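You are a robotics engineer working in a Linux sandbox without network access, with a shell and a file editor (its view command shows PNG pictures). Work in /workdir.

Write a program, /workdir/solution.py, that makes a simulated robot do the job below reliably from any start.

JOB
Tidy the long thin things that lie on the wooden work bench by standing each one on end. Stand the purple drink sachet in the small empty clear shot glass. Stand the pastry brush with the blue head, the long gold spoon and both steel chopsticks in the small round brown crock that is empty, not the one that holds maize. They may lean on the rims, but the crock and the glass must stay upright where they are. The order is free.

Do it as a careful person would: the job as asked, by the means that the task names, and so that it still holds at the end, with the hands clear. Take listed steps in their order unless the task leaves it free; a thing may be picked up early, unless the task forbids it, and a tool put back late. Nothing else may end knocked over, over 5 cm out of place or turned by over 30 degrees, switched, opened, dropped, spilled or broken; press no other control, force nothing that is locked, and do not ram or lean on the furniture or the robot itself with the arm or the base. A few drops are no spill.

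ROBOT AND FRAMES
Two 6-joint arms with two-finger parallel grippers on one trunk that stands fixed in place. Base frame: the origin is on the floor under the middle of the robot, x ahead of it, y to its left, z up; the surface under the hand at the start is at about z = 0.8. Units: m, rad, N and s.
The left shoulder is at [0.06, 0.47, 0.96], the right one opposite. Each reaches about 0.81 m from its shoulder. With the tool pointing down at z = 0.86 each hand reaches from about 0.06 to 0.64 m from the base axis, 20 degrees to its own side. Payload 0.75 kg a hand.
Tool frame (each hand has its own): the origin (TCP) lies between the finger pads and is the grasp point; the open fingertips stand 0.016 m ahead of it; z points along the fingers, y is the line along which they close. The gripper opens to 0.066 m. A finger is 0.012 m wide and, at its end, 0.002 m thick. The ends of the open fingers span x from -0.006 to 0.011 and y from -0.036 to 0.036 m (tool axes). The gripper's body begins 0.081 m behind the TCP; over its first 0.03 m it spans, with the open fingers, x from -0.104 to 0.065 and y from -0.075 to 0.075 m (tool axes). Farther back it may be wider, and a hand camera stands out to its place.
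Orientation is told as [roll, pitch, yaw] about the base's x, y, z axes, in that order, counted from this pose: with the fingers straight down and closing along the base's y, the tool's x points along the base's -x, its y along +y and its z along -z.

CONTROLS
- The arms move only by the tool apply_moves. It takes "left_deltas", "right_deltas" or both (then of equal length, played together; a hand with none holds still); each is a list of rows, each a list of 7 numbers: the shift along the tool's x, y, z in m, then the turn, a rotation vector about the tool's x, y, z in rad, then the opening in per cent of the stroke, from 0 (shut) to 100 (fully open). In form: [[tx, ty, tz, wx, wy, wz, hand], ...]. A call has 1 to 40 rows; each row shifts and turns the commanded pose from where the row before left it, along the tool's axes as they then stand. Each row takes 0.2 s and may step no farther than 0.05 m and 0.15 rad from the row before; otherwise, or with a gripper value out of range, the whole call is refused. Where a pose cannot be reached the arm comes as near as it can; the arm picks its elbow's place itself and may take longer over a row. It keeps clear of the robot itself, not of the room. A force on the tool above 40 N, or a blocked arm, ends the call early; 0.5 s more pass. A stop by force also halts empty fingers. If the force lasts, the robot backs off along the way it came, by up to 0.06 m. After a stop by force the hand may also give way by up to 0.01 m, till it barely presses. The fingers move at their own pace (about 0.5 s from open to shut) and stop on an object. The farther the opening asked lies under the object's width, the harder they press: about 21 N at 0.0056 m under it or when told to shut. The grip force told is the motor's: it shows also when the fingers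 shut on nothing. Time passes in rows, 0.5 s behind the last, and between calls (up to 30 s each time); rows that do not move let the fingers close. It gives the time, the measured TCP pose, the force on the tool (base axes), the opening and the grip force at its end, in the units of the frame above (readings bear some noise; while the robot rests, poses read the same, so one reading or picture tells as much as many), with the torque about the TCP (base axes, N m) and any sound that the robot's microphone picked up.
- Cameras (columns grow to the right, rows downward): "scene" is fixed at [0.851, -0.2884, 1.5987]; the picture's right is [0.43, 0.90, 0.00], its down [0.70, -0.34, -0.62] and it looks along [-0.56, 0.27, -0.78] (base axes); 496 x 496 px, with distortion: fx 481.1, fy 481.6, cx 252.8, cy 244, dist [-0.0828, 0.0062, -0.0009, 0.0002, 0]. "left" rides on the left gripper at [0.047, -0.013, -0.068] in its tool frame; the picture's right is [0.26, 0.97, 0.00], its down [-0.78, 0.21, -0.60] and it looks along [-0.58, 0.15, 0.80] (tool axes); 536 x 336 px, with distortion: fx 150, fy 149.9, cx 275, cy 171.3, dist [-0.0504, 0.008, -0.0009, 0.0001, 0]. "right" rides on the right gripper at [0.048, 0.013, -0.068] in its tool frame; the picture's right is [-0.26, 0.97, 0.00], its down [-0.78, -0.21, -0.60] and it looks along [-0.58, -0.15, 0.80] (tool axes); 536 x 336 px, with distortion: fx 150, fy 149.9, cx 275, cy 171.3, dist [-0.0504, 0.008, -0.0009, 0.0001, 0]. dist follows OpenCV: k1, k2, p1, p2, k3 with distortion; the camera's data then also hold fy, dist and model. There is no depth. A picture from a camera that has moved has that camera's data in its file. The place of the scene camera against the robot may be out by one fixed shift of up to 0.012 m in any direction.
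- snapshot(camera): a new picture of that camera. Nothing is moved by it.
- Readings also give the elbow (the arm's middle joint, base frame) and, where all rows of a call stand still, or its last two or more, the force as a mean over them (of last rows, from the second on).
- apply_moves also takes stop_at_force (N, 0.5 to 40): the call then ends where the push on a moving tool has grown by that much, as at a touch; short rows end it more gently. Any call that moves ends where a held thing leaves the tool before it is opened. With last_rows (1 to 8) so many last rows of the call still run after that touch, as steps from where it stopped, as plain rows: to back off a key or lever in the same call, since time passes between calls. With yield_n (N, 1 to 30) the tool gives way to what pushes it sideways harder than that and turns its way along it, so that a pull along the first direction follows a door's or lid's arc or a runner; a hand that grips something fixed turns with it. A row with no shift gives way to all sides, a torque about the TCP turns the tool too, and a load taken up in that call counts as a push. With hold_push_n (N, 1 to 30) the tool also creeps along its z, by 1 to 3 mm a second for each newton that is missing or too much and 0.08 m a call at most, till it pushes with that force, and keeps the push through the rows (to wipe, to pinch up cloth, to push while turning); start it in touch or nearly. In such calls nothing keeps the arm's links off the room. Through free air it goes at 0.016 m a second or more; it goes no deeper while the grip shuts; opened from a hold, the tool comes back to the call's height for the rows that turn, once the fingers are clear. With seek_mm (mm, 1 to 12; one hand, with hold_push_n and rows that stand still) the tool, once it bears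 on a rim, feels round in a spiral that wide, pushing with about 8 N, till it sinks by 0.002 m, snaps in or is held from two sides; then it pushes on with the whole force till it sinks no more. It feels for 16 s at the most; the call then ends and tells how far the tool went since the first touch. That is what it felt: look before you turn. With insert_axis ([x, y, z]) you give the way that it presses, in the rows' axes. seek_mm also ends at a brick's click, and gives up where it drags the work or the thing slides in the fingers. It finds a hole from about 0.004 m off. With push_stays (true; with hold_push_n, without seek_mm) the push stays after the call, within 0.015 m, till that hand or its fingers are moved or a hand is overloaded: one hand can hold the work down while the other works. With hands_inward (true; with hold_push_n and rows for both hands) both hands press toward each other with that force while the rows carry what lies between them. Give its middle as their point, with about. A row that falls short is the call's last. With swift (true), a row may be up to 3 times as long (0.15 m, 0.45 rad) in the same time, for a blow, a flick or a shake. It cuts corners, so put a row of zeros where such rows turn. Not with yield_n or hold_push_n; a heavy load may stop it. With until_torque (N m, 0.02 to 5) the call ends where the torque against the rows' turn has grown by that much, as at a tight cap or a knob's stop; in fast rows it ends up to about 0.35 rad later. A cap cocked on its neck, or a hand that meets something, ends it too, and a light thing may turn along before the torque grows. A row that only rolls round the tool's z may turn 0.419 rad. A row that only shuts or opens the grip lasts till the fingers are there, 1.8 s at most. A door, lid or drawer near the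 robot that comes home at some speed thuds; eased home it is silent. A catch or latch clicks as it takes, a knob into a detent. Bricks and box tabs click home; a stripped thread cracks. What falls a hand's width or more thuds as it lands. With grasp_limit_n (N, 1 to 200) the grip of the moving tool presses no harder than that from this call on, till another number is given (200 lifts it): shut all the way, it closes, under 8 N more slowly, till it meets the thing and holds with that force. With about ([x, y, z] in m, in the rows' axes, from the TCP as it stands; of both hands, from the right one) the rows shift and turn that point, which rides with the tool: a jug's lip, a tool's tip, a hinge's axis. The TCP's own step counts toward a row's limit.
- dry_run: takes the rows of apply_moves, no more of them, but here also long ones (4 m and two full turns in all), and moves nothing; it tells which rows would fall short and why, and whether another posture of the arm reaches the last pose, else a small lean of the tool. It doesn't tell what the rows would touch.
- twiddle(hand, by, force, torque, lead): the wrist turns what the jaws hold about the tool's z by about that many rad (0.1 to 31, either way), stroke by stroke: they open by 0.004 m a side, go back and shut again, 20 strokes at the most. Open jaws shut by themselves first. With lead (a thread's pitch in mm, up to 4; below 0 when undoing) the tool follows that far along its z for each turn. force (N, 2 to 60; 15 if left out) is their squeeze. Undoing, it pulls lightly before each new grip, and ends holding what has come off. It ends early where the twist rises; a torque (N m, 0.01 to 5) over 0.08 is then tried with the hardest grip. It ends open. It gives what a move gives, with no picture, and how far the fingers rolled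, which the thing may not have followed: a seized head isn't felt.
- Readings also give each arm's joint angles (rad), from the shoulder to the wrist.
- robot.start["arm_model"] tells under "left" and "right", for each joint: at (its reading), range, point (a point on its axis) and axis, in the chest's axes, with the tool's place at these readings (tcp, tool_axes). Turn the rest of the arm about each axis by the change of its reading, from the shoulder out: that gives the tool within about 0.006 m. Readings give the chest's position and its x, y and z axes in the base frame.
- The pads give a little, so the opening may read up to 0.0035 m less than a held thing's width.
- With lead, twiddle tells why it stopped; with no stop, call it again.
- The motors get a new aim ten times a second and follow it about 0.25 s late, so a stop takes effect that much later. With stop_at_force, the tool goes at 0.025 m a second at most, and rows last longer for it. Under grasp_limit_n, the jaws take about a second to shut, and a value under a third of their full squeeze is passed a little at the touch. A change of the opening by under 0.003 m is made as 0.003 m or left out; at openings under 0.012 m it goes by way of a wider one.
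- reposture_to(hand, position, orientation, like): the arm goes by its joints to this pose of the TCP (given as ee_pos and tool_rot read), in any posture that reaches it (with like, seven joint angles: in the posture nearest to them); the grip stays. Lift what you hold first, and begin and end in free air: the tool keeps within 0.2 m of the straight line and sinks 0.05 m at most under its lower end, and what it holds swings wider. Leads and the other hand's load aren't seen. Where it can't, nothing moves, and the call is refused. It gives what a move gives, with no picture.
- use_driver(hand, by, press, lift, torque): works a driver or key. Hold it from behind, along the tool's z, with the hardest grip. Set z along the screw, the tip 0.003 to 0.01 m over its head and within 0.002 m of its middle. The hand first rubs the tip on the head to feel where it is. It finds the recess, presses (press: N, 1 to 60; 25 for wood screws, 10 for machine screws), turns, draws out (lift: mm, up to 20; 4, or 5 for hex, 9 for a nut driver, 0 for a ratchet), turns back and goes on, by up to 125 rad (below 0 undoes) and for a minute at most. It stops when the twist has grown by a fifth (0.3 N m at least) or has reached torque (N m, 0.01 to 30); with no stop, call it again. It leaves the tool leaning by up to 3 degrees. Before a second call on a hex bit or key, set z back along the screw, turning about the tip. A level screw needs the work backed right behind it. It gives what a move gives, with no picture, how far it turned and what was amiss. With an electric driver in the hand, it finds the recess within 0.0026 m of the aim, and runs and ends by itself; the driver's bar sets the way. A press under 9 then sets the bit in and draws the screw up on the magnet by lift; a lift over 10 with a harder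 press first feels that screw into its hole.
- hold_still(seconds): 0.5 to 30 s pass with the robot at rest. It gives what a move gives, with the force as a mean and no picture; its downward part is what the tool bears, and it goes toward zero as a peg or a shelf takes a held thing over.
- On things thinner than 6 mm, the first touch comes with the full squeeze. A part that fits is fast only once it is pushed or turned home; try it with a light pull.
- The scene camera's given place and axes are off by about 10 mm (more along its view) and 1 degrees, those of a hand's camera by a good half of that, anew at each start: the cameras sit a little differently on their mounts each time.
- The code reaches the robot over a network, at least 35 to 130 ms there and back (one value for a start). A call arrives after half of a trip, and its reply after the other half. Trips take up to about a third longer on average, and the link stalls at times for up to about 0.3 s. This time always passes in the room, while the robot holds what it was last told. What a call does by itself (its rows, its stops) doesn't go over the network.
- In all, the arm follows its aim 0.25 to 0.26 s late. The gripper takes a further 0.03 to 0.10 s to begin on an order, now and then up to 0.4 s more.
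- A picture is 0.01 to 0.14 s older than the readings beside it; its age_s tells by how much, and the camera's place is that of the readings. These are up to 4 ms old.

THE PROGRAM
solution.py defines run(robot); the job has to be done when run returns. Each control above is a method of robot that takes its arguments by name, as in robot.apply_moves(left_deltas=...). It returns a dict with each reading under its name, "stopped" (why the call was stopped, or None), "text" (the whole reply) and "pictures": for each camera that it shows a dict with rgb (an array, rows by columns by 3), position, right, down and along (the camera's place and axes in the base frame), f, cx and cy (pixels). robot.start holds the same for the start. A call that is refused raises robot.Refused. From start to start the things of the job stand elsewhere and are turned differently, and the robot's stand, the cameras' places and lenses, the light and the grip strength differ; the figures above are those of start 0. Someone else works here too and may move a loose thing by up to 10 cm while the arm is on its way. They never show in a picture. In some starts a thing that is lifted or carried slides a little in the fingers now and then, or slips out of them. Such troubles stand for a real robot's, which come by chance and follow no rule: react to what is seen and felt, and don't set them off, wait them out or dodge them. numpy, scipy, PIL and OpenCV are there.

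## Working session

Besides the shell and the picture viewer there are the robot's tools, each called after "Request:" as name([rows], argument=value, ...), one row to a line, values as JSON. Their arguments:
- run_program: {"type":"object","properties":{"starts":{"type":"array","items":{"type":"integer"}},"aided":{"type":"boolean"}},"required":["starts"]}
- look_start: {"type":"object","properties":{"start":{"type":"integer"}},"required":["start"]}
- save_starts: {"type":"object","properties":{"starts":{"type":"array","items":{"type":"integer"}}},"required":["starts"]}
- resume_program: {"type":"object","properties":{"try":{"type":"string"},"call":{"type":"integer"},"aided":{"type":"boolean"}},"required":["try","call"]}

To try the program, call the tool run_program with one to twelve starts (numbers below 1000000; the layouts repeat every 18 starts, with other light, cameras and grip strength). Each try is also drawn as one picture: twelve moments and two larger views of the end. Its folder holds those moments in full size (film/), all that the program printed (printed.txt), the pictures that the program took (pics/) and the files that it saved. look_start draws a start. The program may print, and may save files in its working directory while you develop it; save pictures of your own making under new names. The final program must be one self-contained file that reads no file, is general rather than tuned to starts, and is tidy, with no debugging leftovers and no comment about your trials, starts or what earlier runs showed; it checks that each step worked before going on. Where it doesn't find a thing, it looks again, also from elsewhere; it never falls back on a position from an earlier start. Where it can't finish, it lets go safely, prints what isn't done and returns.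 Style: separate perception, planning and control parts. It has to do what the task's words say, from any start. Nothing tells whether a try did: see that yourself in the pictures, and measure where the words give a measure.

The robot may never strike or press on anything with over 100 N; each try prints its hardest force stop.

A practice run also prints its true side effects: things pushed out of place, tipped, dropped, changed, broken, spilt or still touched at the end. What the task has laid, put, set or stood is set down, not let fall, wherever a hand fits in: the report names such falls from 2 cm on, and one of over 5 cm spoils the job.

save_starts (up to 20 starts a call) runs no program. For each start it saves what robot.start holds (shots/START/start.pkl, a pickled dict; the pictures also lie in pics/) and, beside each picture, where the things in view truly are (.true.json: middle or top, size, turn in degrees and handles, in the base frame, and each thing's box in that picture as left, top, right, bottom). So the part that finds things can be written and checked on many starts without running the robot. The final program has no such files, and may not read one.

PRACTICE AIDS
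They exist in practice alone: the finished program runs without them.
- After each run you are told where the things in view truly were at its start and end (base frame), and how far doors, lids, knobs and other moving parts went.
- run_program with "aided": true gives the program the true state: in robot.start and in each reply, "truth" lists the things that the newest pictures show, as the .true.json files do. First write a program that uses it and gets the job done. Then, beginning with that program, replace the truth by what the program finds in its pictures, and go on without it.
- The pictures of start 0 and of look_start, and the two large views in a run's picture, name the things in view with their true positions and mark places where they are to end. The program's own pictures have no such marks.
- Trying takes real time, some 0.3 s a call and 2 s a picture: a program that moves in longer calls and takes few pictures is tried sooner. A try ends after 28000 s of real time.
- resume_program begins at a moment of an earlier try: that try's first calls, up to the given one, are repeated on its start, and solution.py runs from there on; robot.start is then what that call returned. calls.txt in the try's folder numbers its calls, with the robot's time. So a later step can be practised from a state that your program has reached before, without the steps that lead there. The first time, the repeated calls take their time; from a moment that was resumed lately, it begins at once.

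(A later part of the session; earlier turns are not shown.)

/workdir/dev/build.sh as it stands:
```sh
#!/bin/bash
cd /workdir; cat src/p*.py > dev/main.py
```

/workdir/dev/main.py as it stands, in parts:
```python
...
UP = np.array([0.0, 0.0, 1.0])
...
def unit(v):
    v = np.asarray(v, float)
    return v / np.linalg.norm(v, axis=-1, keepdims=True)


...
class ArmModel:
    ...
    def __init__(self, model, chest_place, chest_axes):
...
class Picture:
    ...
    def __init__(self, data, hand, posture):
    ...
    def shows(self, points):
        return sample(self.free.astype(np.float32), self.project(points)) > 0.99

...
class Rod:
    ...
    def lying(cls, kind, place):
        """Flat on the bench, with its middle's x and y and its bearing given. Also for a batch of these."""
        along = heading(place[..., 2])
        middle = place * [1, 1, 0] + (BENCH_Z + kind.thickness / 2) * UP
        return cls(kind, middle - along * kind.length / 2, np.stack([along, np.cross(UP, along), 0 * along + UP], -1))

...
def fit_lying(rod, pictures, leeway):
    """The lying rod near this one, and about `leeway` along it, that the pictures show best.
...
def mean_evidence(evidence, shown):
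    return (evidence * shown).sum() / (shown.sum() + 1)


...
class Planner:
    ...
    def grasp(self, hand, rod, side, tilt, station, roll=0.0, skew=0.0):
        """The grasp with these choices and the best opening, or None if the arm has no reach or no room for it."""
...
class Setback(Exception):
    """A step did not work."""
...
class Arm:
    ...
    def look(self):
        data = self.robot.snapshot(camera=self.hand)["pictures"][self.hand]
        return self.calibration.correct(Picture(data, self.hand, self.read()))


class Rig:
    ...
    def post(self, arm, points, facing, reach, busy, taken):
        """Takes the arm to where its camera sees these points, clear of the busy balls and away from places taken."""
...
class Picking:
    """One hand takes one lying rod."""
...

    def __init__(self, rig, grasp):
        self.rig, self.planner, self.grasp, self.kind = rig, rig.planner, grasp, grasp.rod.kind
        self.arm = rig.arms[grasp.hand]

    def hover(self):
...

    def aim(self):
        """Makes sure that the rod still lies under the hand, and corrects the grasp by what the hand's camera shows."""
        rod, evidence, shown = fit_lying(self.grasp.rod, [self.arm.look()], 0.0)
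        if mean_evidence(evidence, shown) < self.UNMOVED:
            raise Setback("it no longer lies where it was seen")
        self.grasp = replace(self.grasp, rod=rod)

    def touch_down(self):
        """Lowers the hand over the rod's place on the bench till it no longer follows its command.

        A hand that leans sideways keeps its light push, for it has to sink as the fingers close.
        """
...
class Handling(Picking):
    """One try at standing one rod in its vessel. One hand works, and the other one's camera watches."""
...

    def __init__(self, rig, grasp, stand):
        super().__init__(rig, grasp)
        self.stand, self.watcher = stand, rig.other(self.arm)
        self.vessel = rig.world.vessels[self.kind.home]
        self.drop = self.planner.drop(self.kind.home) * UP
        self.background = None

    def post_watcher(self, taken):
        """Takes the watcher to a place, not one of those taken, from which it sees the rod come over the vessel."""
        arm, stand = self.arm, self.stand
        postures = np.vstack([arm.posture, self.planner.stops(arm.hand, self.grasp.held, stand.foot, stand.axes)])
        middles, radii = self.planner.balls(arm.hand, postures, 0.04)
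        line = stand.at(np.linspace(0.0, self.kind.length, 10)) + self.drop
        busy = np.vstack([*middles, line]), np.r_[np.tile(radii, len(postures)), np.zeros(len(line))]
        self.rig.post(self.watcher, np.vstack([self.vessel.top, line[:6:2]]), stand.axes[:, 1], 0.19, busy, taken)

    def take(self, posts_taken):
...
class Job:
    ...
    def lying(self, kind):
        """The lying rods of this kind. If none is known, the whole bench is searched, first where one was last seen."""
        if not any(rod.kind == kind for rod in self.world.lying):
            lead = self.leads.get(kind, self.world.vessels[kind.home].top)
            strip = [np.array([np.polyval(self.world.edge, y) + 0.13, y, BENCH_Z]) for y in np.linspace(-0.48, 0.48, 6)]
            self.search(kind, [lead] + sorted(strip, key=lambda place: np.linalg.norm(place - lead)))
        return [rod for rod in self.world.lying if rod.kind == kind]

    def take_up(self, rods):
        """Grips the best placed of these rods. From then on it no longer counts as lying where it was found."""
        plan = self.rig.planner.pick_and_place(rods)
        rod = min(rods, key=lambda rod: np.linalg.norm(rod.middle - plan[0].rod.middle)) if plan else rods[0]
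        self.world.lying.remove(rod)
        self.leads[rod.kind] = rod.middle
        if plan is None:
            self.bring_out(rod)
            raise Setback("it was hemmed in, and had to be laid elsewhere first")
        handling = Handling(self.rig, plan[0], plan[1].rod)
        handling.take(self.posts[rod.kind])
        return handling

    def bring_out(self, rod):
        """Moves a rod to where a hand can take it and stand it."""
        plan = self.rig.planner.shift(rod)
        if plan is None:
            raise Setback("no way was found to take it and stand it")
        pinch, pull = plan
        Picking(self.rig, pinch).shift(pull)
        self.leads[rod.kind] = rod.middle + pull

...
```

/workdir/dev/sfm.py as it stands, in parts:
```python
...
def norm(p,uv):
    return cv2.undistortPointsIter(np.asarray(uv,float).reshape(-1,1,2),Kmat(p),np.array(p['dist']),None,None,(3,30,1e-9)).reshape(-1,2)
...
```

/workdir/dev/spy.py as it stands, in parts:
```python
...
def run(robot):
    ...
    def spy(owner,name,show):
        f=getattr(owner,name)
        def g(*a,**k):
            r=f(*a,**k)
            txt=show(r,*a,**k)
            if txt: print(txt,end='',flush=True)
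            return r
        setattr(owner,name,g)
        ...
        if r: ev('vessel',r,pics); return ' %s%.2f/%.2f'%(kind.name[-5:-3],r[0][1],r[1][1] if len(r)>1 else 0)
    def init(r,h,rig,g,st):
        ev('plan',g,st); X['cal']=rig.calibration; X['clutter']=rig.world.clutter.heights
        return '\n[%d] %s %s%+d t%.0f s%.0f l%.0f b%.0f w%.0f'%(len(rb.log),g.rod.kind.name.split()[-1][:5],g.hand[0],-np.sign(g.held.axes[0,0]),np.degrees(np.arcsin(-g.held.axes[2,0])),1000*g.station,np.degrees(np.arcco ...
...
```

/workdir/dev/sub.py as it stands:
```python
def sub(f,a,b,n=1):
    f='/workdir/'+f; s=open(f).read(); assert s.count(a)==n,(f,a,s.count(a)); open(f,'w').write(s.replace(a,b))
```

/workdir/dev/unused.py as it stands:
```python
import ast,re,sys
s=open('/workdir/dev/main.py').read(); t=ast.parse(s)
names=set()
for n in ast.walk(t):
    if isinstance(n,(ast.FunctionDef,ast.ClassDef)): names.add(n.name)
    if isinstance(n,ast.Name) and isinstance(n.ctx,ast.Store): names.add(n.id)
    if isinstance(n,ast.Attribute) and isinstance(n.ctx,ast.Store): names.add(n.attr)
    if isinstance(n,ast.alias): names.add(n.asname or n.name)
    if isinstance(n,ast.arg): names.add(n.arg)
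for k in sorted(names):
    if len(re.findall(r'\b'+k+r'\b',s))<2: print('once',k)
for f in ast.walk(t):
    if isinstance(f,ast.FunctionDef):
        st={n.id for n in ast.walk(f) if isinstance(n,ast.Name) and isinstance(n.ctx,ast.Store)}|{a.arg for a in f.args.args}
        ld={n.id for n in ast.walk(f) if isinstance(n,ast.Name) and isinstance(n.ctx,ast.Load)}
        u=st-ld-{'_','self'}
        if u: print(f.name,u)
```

View /workdir/pics/unconf.png

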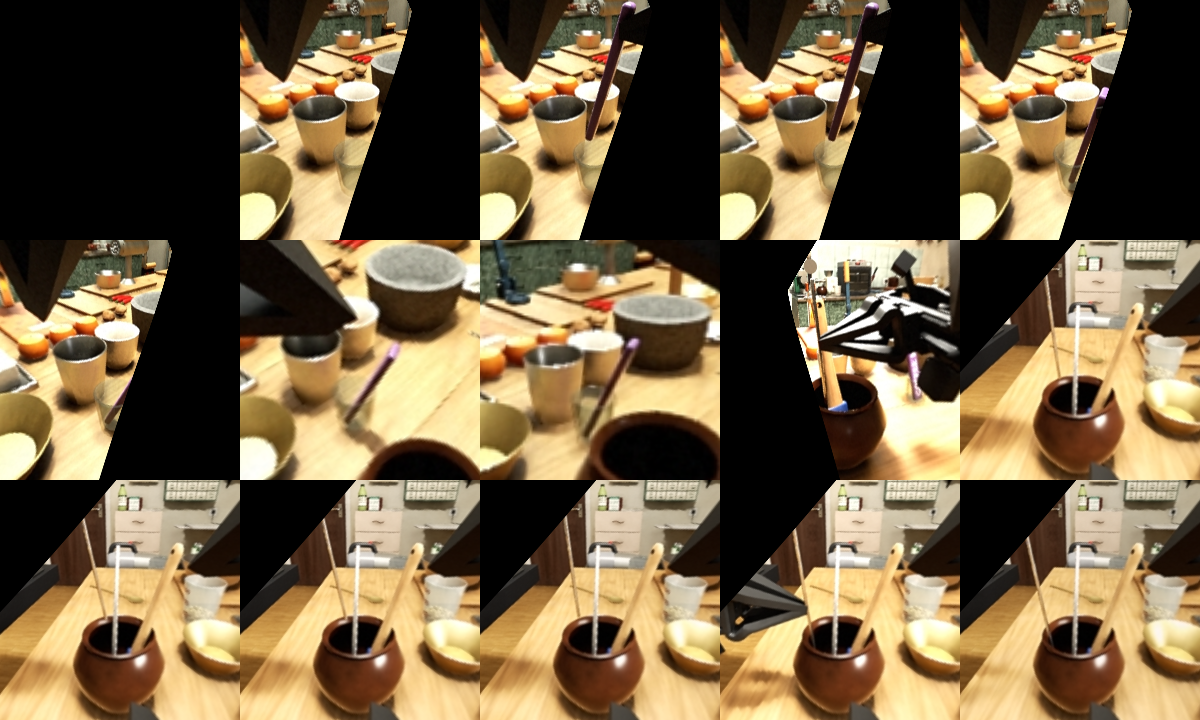

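```bash
cd /workdir/dev; export OMP_NUM_THREADS=1; python - <<'EOF'
from sub import sub
sub('src/p7_job.py','''        self.rig.post(self.watcher, np.vstack([self.vessel.top, line[:6:2]]), stand.axes[:, 1], 0.19, busy, taken)
''','''        leaning = self.vessel.top + 0.06 * UP + 2.2 * self.kind.home.inner[-1] * unit(stand.axes[:, 0] * [1, 1, 0])
        sights = np.vstack([self.vessel.top, line[:6:2], leaning])
        self.rig.post(self.watcher, sights, stand.axes[:, 1], 0.19, busy, taken)
''')
sub('src/p7_job.py','from which it sees the rod come over the vessel."""','from which it sees the rod go in and lean over."""')
EOF
sh build.sh; awk 'length>120' main.py; python unused.py; timeout 570 python t_over.py v 265 > /tmp/o265.txt & wait; cat /tmp/o265.txt | cut -c1-100
```

```text
101 0.51/0.12:4 0.24/0.09:5 0.55 0.48 0.44 0.56 0.47 clut 9 e[0.009 0.305] false 0.32 0.14
102 0.50/0.10:4 0.29/0.11:4 0.48 0.45 0.45 0.65 0.28 clut 15 e[-0.005  0.302] false 0.13 0.14
103 0.45/0.09:7 0.30/0.04:4 0.56 0.49 0.40 0.73 0.70 clut 27 e[0.011 0.308] false 0.17 0.19
104 0.49/0.10:7 0.33/0.04:7 0.57 0.53 0.38 0.48!19 0.32 clut 3 e[0.007 0.3  ] false 0.21 0.14
105 0.51/0.11:2 0.31/0.02:2 0.52 0.52 0.57 0.49 0.48 clut 10 e[0.004 0.304] false 0.17 0.16
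106 0.44/0.11:1 0.23/0.10:4 0.47 0.45 0.43 0.55 0.49 clut 22 e[-0.002  0.306] false 0.21 0.11
293 0.50/0.13:4 0.20/0.09:5 0.42 0.50 0.48 0.68 0.63 clut 3 e[-0.005  0.358] false 0.24 0.12
296 0.53/0.10:2 0.30/0.10:0 0.55 0.47 0.47 0.63 0.57 clut 15 e[-0.003  0.356] false 0.19 0.21
297 0.50/0.15:2 0.29/0.09:5 0.54 0.49 0.48 0.67 0.55 clut 9 e[-0.001  0.355] false 0.24 0.14
302 0.55/0.13:7 0.25/0.06:6 0.57 0.62 0.39 0.68 0.65 clut 0 e[0.008 0.3  ] false 0.25 0.16
294 0.46/0.14:4 0.28/0.03:1 0.46 0.41!17 0.40 0.63 0.42 clut 15 e[0.001 0.299] false 0.18 0.11
298 0.55/0.14:2 0.28/0.08:0 0.48 0.42 0.38 0.59 0.53 clut 15 e[-0.001  0.304] false 0.25 0.20
300 0.52/0.11:4 0.30/0.10:4 0.52 0.46 0.38 0.60 0.46 clut 9 e[-0.006  0.303] false 0.21 0.19
303 0.53/0.12:2 0.31/0.05:3 0.58 0.48 0.60 0.56 0.53 clut 14 e[0.002 0.303] false 0.20 0.16
304 0.48/0.14:4 0.31/0.12:6 0.51 0.41 0.40 0.54 0.41 clut 16 e[-0.001  0.307] false 0.21 0.12
305 0.52/0.13:2 0.28/0.08:1 0.58 0.54 0.45 0.63 0.62 clut 0 e[-0.008  0.305] false 0.19 0.14
306 0.53/0.12:4 0.33/0.10:3 0.53 0.66 0.31 0.70 0.62 clut 3 e[0.001 0.309] false 0.24 0.18
307 0.45/0.13:9 0.35/0.10:11 0.57 0.36 0.48 0.60 0.53 clut 9 e[0.002 0.313] false 0.18 0.12
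308 0.51/0.12:4 0.24/0.10:5 0.59 0.45 0.40 0.64 0.43 clut 9 e[0.009 0.303] false 0.11 0.15
309 0.44/0.13:4 0.28/0.09:5 0.56 0.38 0.52 0.67 0.55 clut 21 e[0.01  0.306] false 0.18 0.15
310 0.53/0.15:2 0.33/0.06:3 0.61 0.62 0.52 0.60 0.51 clut 58 e[-0.002  0.306] false 0.22 0.17
311 0.54/0.14:5 0.15/0.07:7 0.57 0.52 0.46 0.71 0.63 clut 3 e[-0.006  0.359] false 0.29 0.29
316 0.51/0.11:1 0.36/0.04:1 0.53 0.47 0.49 0.65 0.57 clut 24 e[-0.     0.305] false 0.13 0.15
040 0.46/0.12:7 0.26/0.12:8 0.49 0.55 0.41 0.63 0.42 clut 3 e[0.01 0.3 ] false 0.23 0.10
048 0.50/0.13:3 0.27/0.08:4 0.62 0.55 0.48 0.53 0.51 clut 59 e[-0.     0.307] false 0.19 0.17
049 0.44/0.09:4 0.26/0.10:6 0.35 0.40 0.54 0.50 0.49 clut 3 e[-0.005  0.358] false 0.12 0.08
t14 0.49/0.12:7 0.32/0.03:7 0.60 0.59 0.49 0.68 0.47 clut 3 e[0.007 0.3  ] false 0.15 0.11
308 0.51/0.12:5 0.26/0.10:6 0.59 0.46 0.42 0.66 0.39 clut 9 e[0.009 0.304] false 0.11 0.13
rt8 0.49/0.11:1 0.37/0.14:1 0.53 0.40 0.53 0.68 0.47 clut 15 e[-0.002  0.354] false 0.23 0.12
265 min [0.347 0.359 0.314 0.485 0.282] 3rd [0.459 0.396 0.383 0.496 0.39 ] med [0.546 0.476 0.453 0
```

```bash
cd /workdir/dev; python - <<'EOF'
from sub import sub
sub('src/p7_job.py','''    def aim(self):
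        """Makes sure that the rod still lies under the hand, and corrects the grasp by what the hand's camera shows."""
        rod, evidence, shown = fit_lying(self.grasp.rod, [self.arm.look()], 0.0)
        if mean_evidence(evidence, shown) < self.UNMOVED:
            raise Setback("it no longer lies where it was seen")
        self.grasp = replace(self.grasp, rod=rod)
''','''    def aim(self):
        """Makes sure that the rod still lies under the hand, and corrects the grasp by what the hand's camera shows.

        One view may miss it in glare, so a rod that was found twice in the same place is felt for all the same.
        """
        rod, evidence, shown = fit_lying(self.grasp.rod, [self.arm.look()], 0.0)
        if mean_evidence(evidence, shown) >= self.UNMOVED:
            self.grasp = replace(self.grasp, rod=rod)
        elif not self.found_twice:
            raise Setback("it is no longer seen where it lay")
''')
sub('src/p7_job.py','''    def __init__(self, rig, grasp):
        self.rig, self.planner, self.grasp, self.kind = rig, rig.planner, grasp, grasp.rod.kind
        self.arm = rig.arms[grasp.hand]
''','''    def __init__(self, rig, grasp, found_twice):
        self.rig, self.planner, self.grasp, self.kind = rig, rig.planner, grasp, grasp.rod.kind
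        self.arm, self.found_twice = rig.arms[grasp.hand], found_twice
''')
sub('src/p7_job.py','''    def __init__(self, rig, grasp, stand):
        super().__init__(rig, grasp)
''','''    def __init__(self, rig, grasp, found_twice, stand):
        super().__init__(rig, grasp, found_twice)
''')
sub('src/p7_job.py','''        self.world.lying.remove(rod)
        self.leads[rod.kind] = rod.middle
        if plan is None:
            self.bring_out(rod)
''','''        self.world.lying.remove(rod)
        found_twice = np.linalg.norm(self.leads.get(rod.kind, np.inf) - rod.middle) < 0.015
        self.leads[rod.kind] = rod.middle
        if plan is None:
            self.bring_out(rod, found_twice)
''')
sub('src/p7_job.py',"Handling(self.rig, plan[0], plan[1].rod)","Handling(self.rig, plan[0], found_twice, plan[1].rod)")
sub('src/p7_job.py',"def bring_out(self, rod):","def bring_out(self, rod, found_twice):")
sub('src/p7_job.py',"Picking(self.rig, pinch).shift","Picking(self.rig, pinch, found_twice).shift")
sub('dev/spy.py',"def init(r,h,rig,g,st):","def init(r,h,rig,g,tw,st):")
EOF
sh build.sh; awk 'length>120' main.py; python unused.py; python -m pyflakes main.py 2>&1 | head -3; cp main.py ../solution.py; cp main.py solution_024.py
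```

```text
python3.13: No module named pyflakes
```

Request:
run_program(starts=[402,403,404,405,406,407,408,409,410,419], aided=false)

```text
start 402: the program ran to its end; ended at 386 s after 173 calls; force stops 0; side effects: none; picture: runs/024_start402/film.png
truly, at the start (base frame, m): drink sachet middle [0.495, -0.23, 0.804], turned -170.0 degrees; shot top [0.572, -0.056, 0.808], turned -12.0 degrees; pastry brush middle [0.409, -0.451, 0.806], turned 10.0 degrees; long spoon middle [0.317, 0.304, 0.802], turned -88.0 degrees; steel chopstick middle [0.45, -0.28, 0.802], turned -180.0 degrees; steel chopstick middle [0.478, 0.13, 0.802], turned -129.0 degrees; small crock middle [0.412, -0.071, 0.851], turned -42.0 degrees; small glass middle [0.573, -0.056, 0.828], turned -12.0 degrees; rice wine bowl middle [0.63, 0.092, 0.823], turned 90.0 degrees; soybean measuring cup middle [0.635, 0.22, 0.85], turned -90.0 degrees; steel cup middle [0.655, -0.04, 0.839], turned 90.0 degrees; tea cup middle [0.675, -0.13, 0.833], turned 90.0 degrees; fresh tofu block middle [0.763, 0.065, 0.828]
truly, at the end (base frame, m): drink sachet middle [0.578, -0.04, 0.867], turned 72.0 degrees; shot top [0.572, -0.056, 0.808], turned -12.0 degrees; pastry brush middle [0.445, -0.064, 0.906], turned -163.0 degrees; crock top [0.412, -0.071, 0.805], turned -42.0 degrees; long spoon middle [0.375, -0.071, 0.907], turned -6.0 degrees; steel chopstick middle [0.417, -0.109, 0.916], turned -57.0 degrees; steel chopstick middle [0.414, -0.031, 0.914], turned 74.0 degrees; garlic clove middle [0.604, -0.425, 0.81], turned 90.0 degrees; side dish plate middle [0.62, -0.425, 0.81], turned 90.0 degrees; garlic clove middle [0.628, -0.425, 0.81], turned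 90.0 degrees
truly, parts that move: hand vacuum power button slides from 0 (shut) to 2 (open) mm: -0 at the start, -0 to -0 on the way, -0 at the end
Done: each thing was seen to stand in its vessel.

start 403: the program ran to its end; ended at 382 s after 180 calls; force stops 0; side effects: none; picture: runs/024_start403/film.png
truly, at the start (base frame, m): drink sachet middle [0.404, -0.044, 0.804], turned 94.0 degrees; shot top [0.548, -0.145, 0.808], turned 99.0 degrees; pastry brush middle [0.373, -0.267, 0.806], turned 2.0 degrees; long spoon middle [0.395, 0.412, 0.802], turned -124.0 degrees; steel chopstick middle [0.422, -0.181, 0.802], turned -4.0 degrees; steel chopstick middle [0.392, 0.244, 0.802], turned -14.0 degrees; small glass middle [0.548, -0.144, 0.828], turned 99.0 degrees; small crock middle [0.53, 0.05, 0.851], turned 90.0 degrees; stone mortar middle [0.665, -0.17, 0.843], turned 90.0 degrees; garlic clove middle [0.604, -0.325, 0.81], turned 90.0 degrees; tea cup middle [0.675, -0.03, 0.833], turned 90.0 degrees; side dish plate middle [0.62, -0.325, 0.81], turned 90.0 degrees; steel cup middle [0.655, 0.06, 0.839], turned 90.0 degrees; garlic clove middle [0.628, -0.325, 0.81], turned 90.0 degrees; rice wine bowl middle [0.63, 0.192, 0.823], turned 90.0 degrees; wooden pestle middle [0.715, -0.285, 0.895], turned 90.0 degrees
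truly, at the end (base frame, m): drink sachet middle [0.564, -0.152, 0.867], turned 158.0 degrees; shot top [0.548, -0.145, 0.808], turned 99.0 degrees; pastry brush middle [0.562, 0.058, 0.907], turned -160.0 degrees; crock top [0.53, 0.05, 0.805], turned 90.0 degrees; long spoon middle [0.493, 0.052, 0.908], turned 4.0 degrees; steel chopstick middle [0.513, 0.019, 0.917], turned 70.0 degrees; steel chopstick middle [0.526, 0.088, 0.917], turned -71.0 degrees
truly, parts that move: hand vacuum power button slides from 0 (shut) to 2 (open) mm: -0 at the start, -0 to -0 on the way, -0 at the end
Done: each thing was seen to stand in its vessel.

start 404: the program ran to its end; ended at 402 s after 180 calls; force stops 0; side effects: none; picture: runs/024_start404/film.png
truly, at the start (base frame, m): drink sachet middle [0.518, -0.139, 0.804], turned 172.0 degrees; shot top [0.583, 0.01, 0.808], turned -8.0 degrees; pastry brush middle [0.483, -0.284, 0.806], turned 160.0 degrees; long spoon middle [0.502, 0.462, 0.802], turned 144.0 degrees; steel chopstick middle [0.488, -0.165, 0.802], turned 0.0 degrees; steel chopstick middle [0.51, 0.3, 0.802], turned -180.0 degrees; small crock middle [0.443, 0.029, 0.851], turned -128.0 degrees; thick wooden board middle [0.7, -0.76, 0.814], turned -90.0 degrees; small glass middle [0.584, 0.01, 0.828], turned -8.0 degrees; rice wine bowl middle [0.68, 0.192, 0.823], turned 90.0 degrees; soybean measuring cup middle [0.685, 0.32, 0.85], turned -90.0 degrees; steel cup middle [0.705, 0.06, 0.839], turned 90.0 degrees; small crock middle [0.695, -1.07, 0.851], turned 90.0 degrees; dried maize ear middle [0.808, -0.902, 0.815], turned -86.0 degrees
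truly, at the end (base frame, m): drink sachet middle [0.589, 0.026, 0.867], turned 69.0 degrees; shot top [0.583, 0.01, 0.808], turned -8.0 degrees; pastry brush middle [0.441, -0.005, 0.907], turned 86.0 degrees; crock top [0.443, 0.029, 0.805], turned -128.0 degrees; long spoon middle [0.47, 0.05, 0.896], turned -162.0 degrees; steel chopstick middle [0.473, 0.008, 0.901], turned 148.0 degrees; steel chopstick middle [0.454, -0.004, 0.901], turned -97.0 degrees
Done: each thing was seen to stand in its vessel.

start 405: the program ran to its end; ended at 479 s after 219 calls; force stops 0; side effects: none; picture: runs/024_start405/film.png
truly, at the start (base frame, m): drink sachet middle [0.496, -0.239, 0.804], turned 33.0 degrees; shot top [0.63, -0.138, 0.808], turned 99.0 degrees; pastry brush middle [0.504, -0.436, 0.806], turned -148.0 degrees; long spoon middle [0.464, 0.344, 0.802], turned -174.0 degrees; steel chopstick middle [0.503, -0.323, 0.802], turned -13.0 degrees; steel chopstick middle [0.445, 0.14, 0.802], turned 20.0 degrees; small crock middle [0.489, -0.022, 0.851], turned 41.0 degrees; rice wine bowl middle [0.68, 0.092, 0.823], turned 90.0 degrees; small glass middle [0.63, -0.137, 0.828], turned 99.0 degrees; garlic clove middle [0.654, -0.425, 0.81], turned 90.0 degrees; soybean measuring cup middle [0.685, 0.22, 0.85], turned -90.0 degrees; stone mortar middle [0.715, -0.27, 0.843], turned 90.0 degrees; side dish plate middle [0.67, -0.425, 0.81], turned 90.0 degrees; garlic clove middle [0.678, -0.425, 0.81], turned 90.0 degrees; steel cup middle [0.705, -0.04, 0.839], turned 90.0 degrees; wooden pestle middle [0.765, -0.385, 0.895], turned 90.0 degrees
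truly, at the end (base frame, m): drink sachet middle [0.647, -0.135, 0.867], turned -171.0 degrees; shot top [0.63, -0.138, 0.808], turned 99.0 degrees; pastry brush middle [0.484, -0.055, 0.907], turned 86.0 degrees; crock top [0.489, -0.022, 0.805], turned 41.0 degrees; long spoon middle [0.489, 0.014, 0.902], turned -97.0 degrees; steel chopstick middle [0.452, -0.026, 0.917], turned 19.0 degrees; steel chopstick middle [0.522, -0.01, 0.916], turned -158.0 degrees
truly, parts that move: hand vacuum power button slides from 0 (shut) to 2 (open) mm: -0 at the start, -0 to -0 on the way, -0 at the end
Setback with the steel chopstick: no free way for the right arm.
Done: each thing was seen to stand in its vessel.

start 406: the program ran to its end; ended at 914 s after 385 calls; force stops 0; side effects: none; picture: runs/024_start406/film.png
truly, at the start (base frame, m): drink sachet middle [0.411, -0.129, 0.804], turned -159.0 degrees; shot top [0.416, -0.019, 0.808], turned -160.0 degrees; pastry brush middle [0.375, -0.305, 0.806], turned -134.0 degrees; long spoon middle [0.471, 0.451, 0.802], turned -17.0 degrees; steel chopstick middle [0.517, -0.188, 0.802], turned 99.0 degrees; steel chopstick middle [0.459, 0.316, 0.802], turned -15.0 degrees; small crock middle [0.463, 0.147, 0.851], turned -26.0 degrees; small glass middle [0.415, -0.019, 0.828], turned -160.0 degrees; rice wine bowl middle [0.63, 0.192, 0.823], turned 90.0 degrees; soybean measuring cup middle [0.635, 0.32, 0.85], turned -90.0 degrees; steel cup middle [0.655, 0.06, 0.839], turned 90.0 degrees; tea cup middle [0.675, -0.03, 0.833], turned 90.0 degrees
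truly, at the end (base frame, m): drink sachet middle [0.419, -0.003, 0.867], turned 81.0 degrees; shot top [0.416, -0.019, 0.808], turned -159.0 degrees; pastry brush middle [0.435, 0.128, 0.907], turned 34.0 degrees; long spoon middle [0.477, 0.181, 0.909], turned -119.0 degrees; steel chopstick middle [0.47, 0.109, 0.904], turned -90.0 degrees; steel chopstick middle [0.496, 0.268, 0.803], turned -159.0 degrees
truly, parts that move: hand vacuum power button slides from 0 (shut) to 2 (open) mm: -0 at the start, -0 to -0 on the way, -0 at the end
Setback with the steel chopstick: it missed the vessel's mouth.
Setback with the steel chopstick: it was not found on the bench.
Setback with the steel chopstick: it was not found on the bench.
Setback with the steel chopstick: it was not found on the bench.
Not done: a steel chopstick doesn't stand in the crock.

start 407: the program ran to its end; ended at 443 s after 209 calls; force stops 0; side effects: none; picture: runs/024_start407/film.png
truly, at the start (base frame, m): drink sachet middle [0.506, -0.207, 0.804], turned -173.0 degrees; shot top [0.569, -0.027, 0.808], turned -161.0 degrees; pastry brush middle [0.353, -0.413, 0.806], turned -57.0 degrees; long spoon middle [0.392, 0.387, 0.802], turned -178.0 degrees; steel chopstick middle [0.45, -0.28, 0.802], turned -180.0 degrees; steel chopstick middle [0.526, 0.312, 0.802], turned 89.0 degrees; small crock middle [0.449, 0.062, 0.851], turned 173.0 degrees; small glass middle [0.568, -0.027, 0.828], turned -161.0 degrees; rice wine bowl middle [0.63, 0.092, 0.823], turned 90.0 degrees; soybean measuring cup middle [0.635, 0.22, 0.85], turned -90.0 degrees; stone mortar middle [0.665, -0.27, 0.843], turned 90.0 degrees
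truly, at the end (base frame, m): drink sachet middle [0.575, -0.01, 0.867], turned 74.0 degrees; shot top [0.569, -0.026, 0.808], turned -162.0 degrees; pastry brush middle [0.476, 0.082, 0.907], turned -145.0 degrees; crock top [0.449, 0.062, 0.805], turned 173.0 degrees; long spoon middle [0.412, 0.065, 0.908], turned -6.0 degrees; steel chopstick middle [0.452, 0.026, 0.916], turned -101.0 degrees; steel chopstick middle [0.436, 0.097, 0.916], turned 105.0 degrees; hand vacuum power button middle [0.455, 0.75, 0.897], slid to -0.0 (shut 0.0, open 0.002); garlic clove middle [0.604, -0.425, 0.81], turned 90.0 degrees; side dish plate middle [0.62, -0.425, 0.81], turned 90.0 degrees; garlic clove middle [0.628, -0.425, 0.81], turned 90.0 degrees; hand vacuum middle [0.536, 0.75, 0.821], turned -180.0 degrees
truly, parts that move: hand vacuum power button slides from 0 (shut) to 2 (open) mm: -0 at the start, -0 to -0 on the way, -0 at the end
Setback with the long spoon: a move was stopped (stopped in row 6 (left hand): the held thing left the tool; the commanded pose is now the measured one).
Done: each thing was seen to stand in its vessel.

start 408: the program ran to its end; ended at 888 s after 346 calls; force stops 0; side effects: none; picture: runs/024_start408/film.png
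truly, at the start (base frame, m): drink sachet middle [0.362, -0.177, 0.804], turned -141.0 degrees; shot top [0.542, -0.181, 0.808], turned 99.0 degrees; pastry brush middle [0.474, -0.362, 0.806], turned -129.0 degrees; long spoon middle [0.438, 0.361, 0.802], turned -35.0 degrees; steel chopstick middle [0.45, -0.23, 0.802], turned -180.0 degrees; steel chopstick middle [0.46, 0.25, 0.802], turned -180.0 degrees; small crock middle [0.422, 0.025, 0.851], turned 55.0 degrees; small glass middle [0.542, -0.18, 0.828], turned 99.0 degrees; rice wine bowl middle [0.63, 0.142, 0.823], turned 90.0 degrees; stone mortar middle [0.665, -0.22, 0.843], turned 90.0 degrees; garlic clove middle [0.604, -0.375, 0.81], turned 90.0 degrees; soybean measuring cup middle [0.635, 0.27, 0.85], turned -90.0 degrees; side dish plate middle [0.62, -0.375, 0.81], turned 90.0 degrees; garlic clove middle [0.628, -0.375, 0.81], turned 90.0 degrees; steel cup middle [0.655, 0.01, 0.839], turned 90.0 degrees; tea cup middle [0.675, -0.08, 0.833], turned 90.0 degrees
truly, at the end (base frame, m): drink sachet middle [0.556, -0.19, 0.867], turned 144.0 degrees; shot top [0.542, -0.181, 0.808], turned 99.0 degrees; pastry brush middle [0.423, -0.009, 0.907], turned 90.0 degrees; crock top [0.422, 0.025, 0.805], turned 55.0 degrees; long spoon middle [0.306, 0.138, 0.803], turned 31.0 degrees; steel chopstick middle [0.448, 0.046, 0.898], turned 31.0 degrees; steel chopstick middle [0.46, 0.03, 0.916], turned 9.0 degrees; garlic clove middle [0.604, -0.375, 0.81], turned 90.0 degrees
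truly, parts that move: hand vacuum power button slides from 0 (shut) to 2 (open) mm: -0 at the start, -0 to -0 on the way, -0 at the end; millstone handle turns from 0 (shut) to 360 (open) degrees: 0 at the start, 0 to 0 on the way, 0 at the end
Setback with the long spoon: a move was stopped (stopped in row 31 (left hand): the held thing left the tool; the commanded pose is now the measured one).
Setback with the long spoon: it was not found on the bench.
Setback with the long spoon: it was not found on the bench.
Setback with the long spoon: it was not found on the bench.
Not done: a long spoon doesn't stand in the crock.

start 409: the program ran to its end; ended at 393 s after 180 calls; force stops 0; side effects: none; picture: runs/024_start409/film.png
truly, at the start (base frame, m): drink sachet middle [0.48, -0.13, 0.804], turned -180.0 degrees; shot top [0.453, -0.066, 0.808], turned -152.0 degrees; pastry brush middle [0.449, -0.368, 0.806], turned -43.0 degrees; long spoon middle [0.391, 0.444, 0.802], turned 7.0 degrees; steel chopstick middle [0.438, -0.182, 0.802], turned -7.0 degrees; steel chopstick middle [0.396, 0.23, 0.802], turned -136.0 degrees; small glass middle [0.452, -0.067, 0.828], turned -152.0 degrees; small crock middle [0.53, 0.05, 0.851], turned 90.0 degrees; rice wine bowl middle [0.63, 0.192, 0.823], turned 90.0 degrees; stone mortar middle [0.665, -0.17, 0.843], turned 90.0 degrees; steel cup middle [0.655, 0.06, 0.839], turned 90.0 degrees; soybean measuring cup middle [0.635, 0.32, 0.85], turned -90.0 degrees; garlic clove middle [0.604, -0.325, 0.81], turned 90.0 degrees; tea cup middle [0.675, -0.03, 0.833], turned 90.0 degrees; side dish plate middle [0.62, -0.325, 0.81], turned 90.0 degrees; garlic clove middle [0.628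, -0.325, 0.81], turned 90.0 degrees
truly, at the end (base frame, m): drink sachet middle [0.457, -0.049, 0.867], turned 73.0 degrees; shot top [0.453, -0.066, 0.808], turned -152.0 degrees; pastry brush middle [0.547, 0.077, 0.9], turned -105.0 degrees; long spoon middle [0.532, 0.086, 0.902], turned -74.0 degrees; steel chopstick middle [0.509, 0.023, 0.9], turned 71.0 degrees; steel chopstick middle [0.491, 0.049, 0.916], turned 15.0 degrees
truly, parts that move: hand vacuum power button slides from 0 (shut) to 2 (open) mm: -0 at the start, -0 to -0 on the way, -0 at the end
Done: each thing was seen to stand in its vessel.

start 410: the program ran to its end; ended at 433 s after 194 calls; force stops 0; side effects: none; picture: runs/024_start410/film.png
truly, at the start (base frame, m): drink sachet middle [0.466, -0.197, 0.804], turned -55.0 degrees; shot top [0.578, -0.108, 0.808], turned -170.0 degrees; pastry brush middle [0.401, -0.421, 0.806], turned 39.0 degrees; long spoon middle [0.5, 0.359, 0.802], turned -9.0 degrees; steel chopstick middle [0.45, -0.28, 0.802], turned -180.0 degrees; steel chopstick middle [0.46, 0.117, 0.802], turned -44.0 degrees; small crock middle [0.453, -0.044, 0.851], turned -13.0 degrees; garlic clove middle [0.604, -0.425, 0.81], turned 90.0 degrees; stone mortar middle [0.665, -0.27, 0.843], turned 90.0 degrees; small glass middle [0.577, -0.108, 0.828], turned -170.0 degrees; side dish plate middle [0.62, -0.425, 0.81], turned 90.0 degrees; garlic clove middle [0.628, -0.425, 0.81], turned 90.0 degrees; rice wine bowl middle [0.63, 0.092, 0.823], turned 90.0 degrees; wooden pestle middle [0.715, -0.385, 0.895], turned 90.0 degrees; soybean measuring cup middle [0.635, 0.22, 0.85], turned -90.0 degrees; tea cup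 middle [0.675, -0.13, 0.833], turned 90.0 degrees
truly, at the end (base frame, m): drink sachet middle [0.587, -0.094, 0.867], turned 55.0 degrees; shot top [0.578, -0.108, 0.808], turned -170.0 degrees; pastry brush middle [0.484, -0.033, 0.907], turned -167.0 degrees; crock top [0.453, -0.044, 0.805], turned -13.0 degrees; long spoon middle [0.42, -0.029, 0.908], turned -30.0 degrees; steel chopstick middle [0.459, -0.078, 0.899], turned -83.0 degrees; steel chopstick middle [0.461, -0.008, 0.917], turned -145.0 degrees; hand vacuum power button middle [0.456, 0.75, 0.897], slid to -0.0 (shut 0.0, open 0.002); garlic clove middle [0.604, -0.425, 0.81], turned 90.0 degrees; side dish plate middle [0.62, -0.425, 0.81], turned 90.0 degrees; garlic clove middle [0.628, -0.425, 0.81], turned 90.0 degrees; hand vacuum middle [0.536, 0.75, 0.821], turned -180.0 degrees
truly, parts that move: hand vacuum power button slides from 0 (shut) to 2 (open) mm: -0 at the start, -0 to -0 on the way, -0 at the end; millstone handle turns from 0 (shut) to 360 (open) degrees: 0 at the start, 0 to 0 on the way, 0 at the end
Setback with the long spoon: it is no longer seen where it lay.
Done: each thing was seen to stand in its vessel.

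start 419: the program ran to its end; ended at 417 s after 194 calls; force stops 0; side effects: none; picture: runs/024_start419/film.png
truly, at the start (base frame, m): drink sachet middle [0.516, -0.102, 0.804], turned -105.0 degrees; shot top [0.628, 0.072, 0.808], turned -91.0 degrees; pastry brush middle [0.49, -0.256, 0.806], turned -17.0 degrees; long spoon middle [0.413, 0.424, 0.802], turned 116.0 degrees; steel chopstick middle [0.5, -0.18, 0.802], turned -180.0 degrees; steel chopstick middle [0.444, 0.271, 0.802], turned -12.0 degrees; small crock middle [0.495, 0.146, 0.851], turned -103.0 degrees; soybean measuring cup middle [0.685, 0.32, 0.85], turned -90.0 degrees; rice wine bowl middle [0.68, 0.192, 0.823], turned 90.0 degrees; small glass middle [0.628, 0.071, 0.828], turned -91.0 degrees; stone mortar middle [0.715, -0.17, 0.843], turned 90.0 degrees; steel cup middle [0.705, 0.06, 0.839], turned 90.0 degrees; garlic clove middle [0.654, -0.325, 0.81], turned 90.0 degrees; tea cup middle [0.725, -0.03, 0.833], turned 90.0 degrees; side dish plate middle [0.67, -0.325, 0.81], turned 90.0 degrees; garlic clove middle [0.678, -0.325, 0.81], turned 90.0 degrees
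truly, at the end (base frame, m): drink sachet middle [0.614, 0.061, 0.868], turned -143.0 degrees; shot top [0.627, 0.07, 0.808], turned -91.0 degrees; pastry brush middle [0.484, 0.113, 0.905], turned 72.0 degrees; crock top [0.495, 0.146, 0.805], turned -103.0 degrees; long spoon middle [0.502, 0.181, 0.908], turned -103.0 degrees; steel chopstick middle [0.461, 0.133, 0.916], turned -143.0 degrees; steel chopstick middle [0.461, 0.161, 0.916], turned -15.0 degrees
Setback with the pastry brush: it is no longer seen where it lay.
Done: each thing was seen to stand in its vessel.
```

Request:
save_starts(starts=[402,403,404,405,406,407,408,409,410,419])

```text
shots/402: start.pkl, pics/000_scene.true.json, pics/000_right.true.json, pics/000_left.true.json
shots/403: start.pkl, pics/000_scene.true.json, pics/000_right.true.json, pics/000_left.true.json
shots/404: start.pkl, pics/000_scene.true.json, pics/000_right.true.json, pics/000_left.true.json
shots/405: start.pkl, pics/000_scene.true.json, pics/000_right.true.json, pics/000_left.true.json
shots/406: start.pkl, pics/000_scene.true.json, pics/000_right.true.json, pics/000_left.true.json
shots/407: start.pkl, pics/000_scene.true.json, pics/000_right.true.json, pics/000_left.true.json
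shots/408: start.pkl, pics/000_scene.true.json, pics/000_right.true.json, pics/000_left.true.json
shots/409: start.pkl, pics/000_scene.true.json, pics/000_right.true.json, pics/000_left.true.json
shots/410: start.pkl, pics/000_scene.true.json, pics/000_right.true.json, pics/000_left.true.json
shots/419: start.pkl, pics/000_scene.true.json, pics/000_right.true.json, pics/000_left.true.json
```

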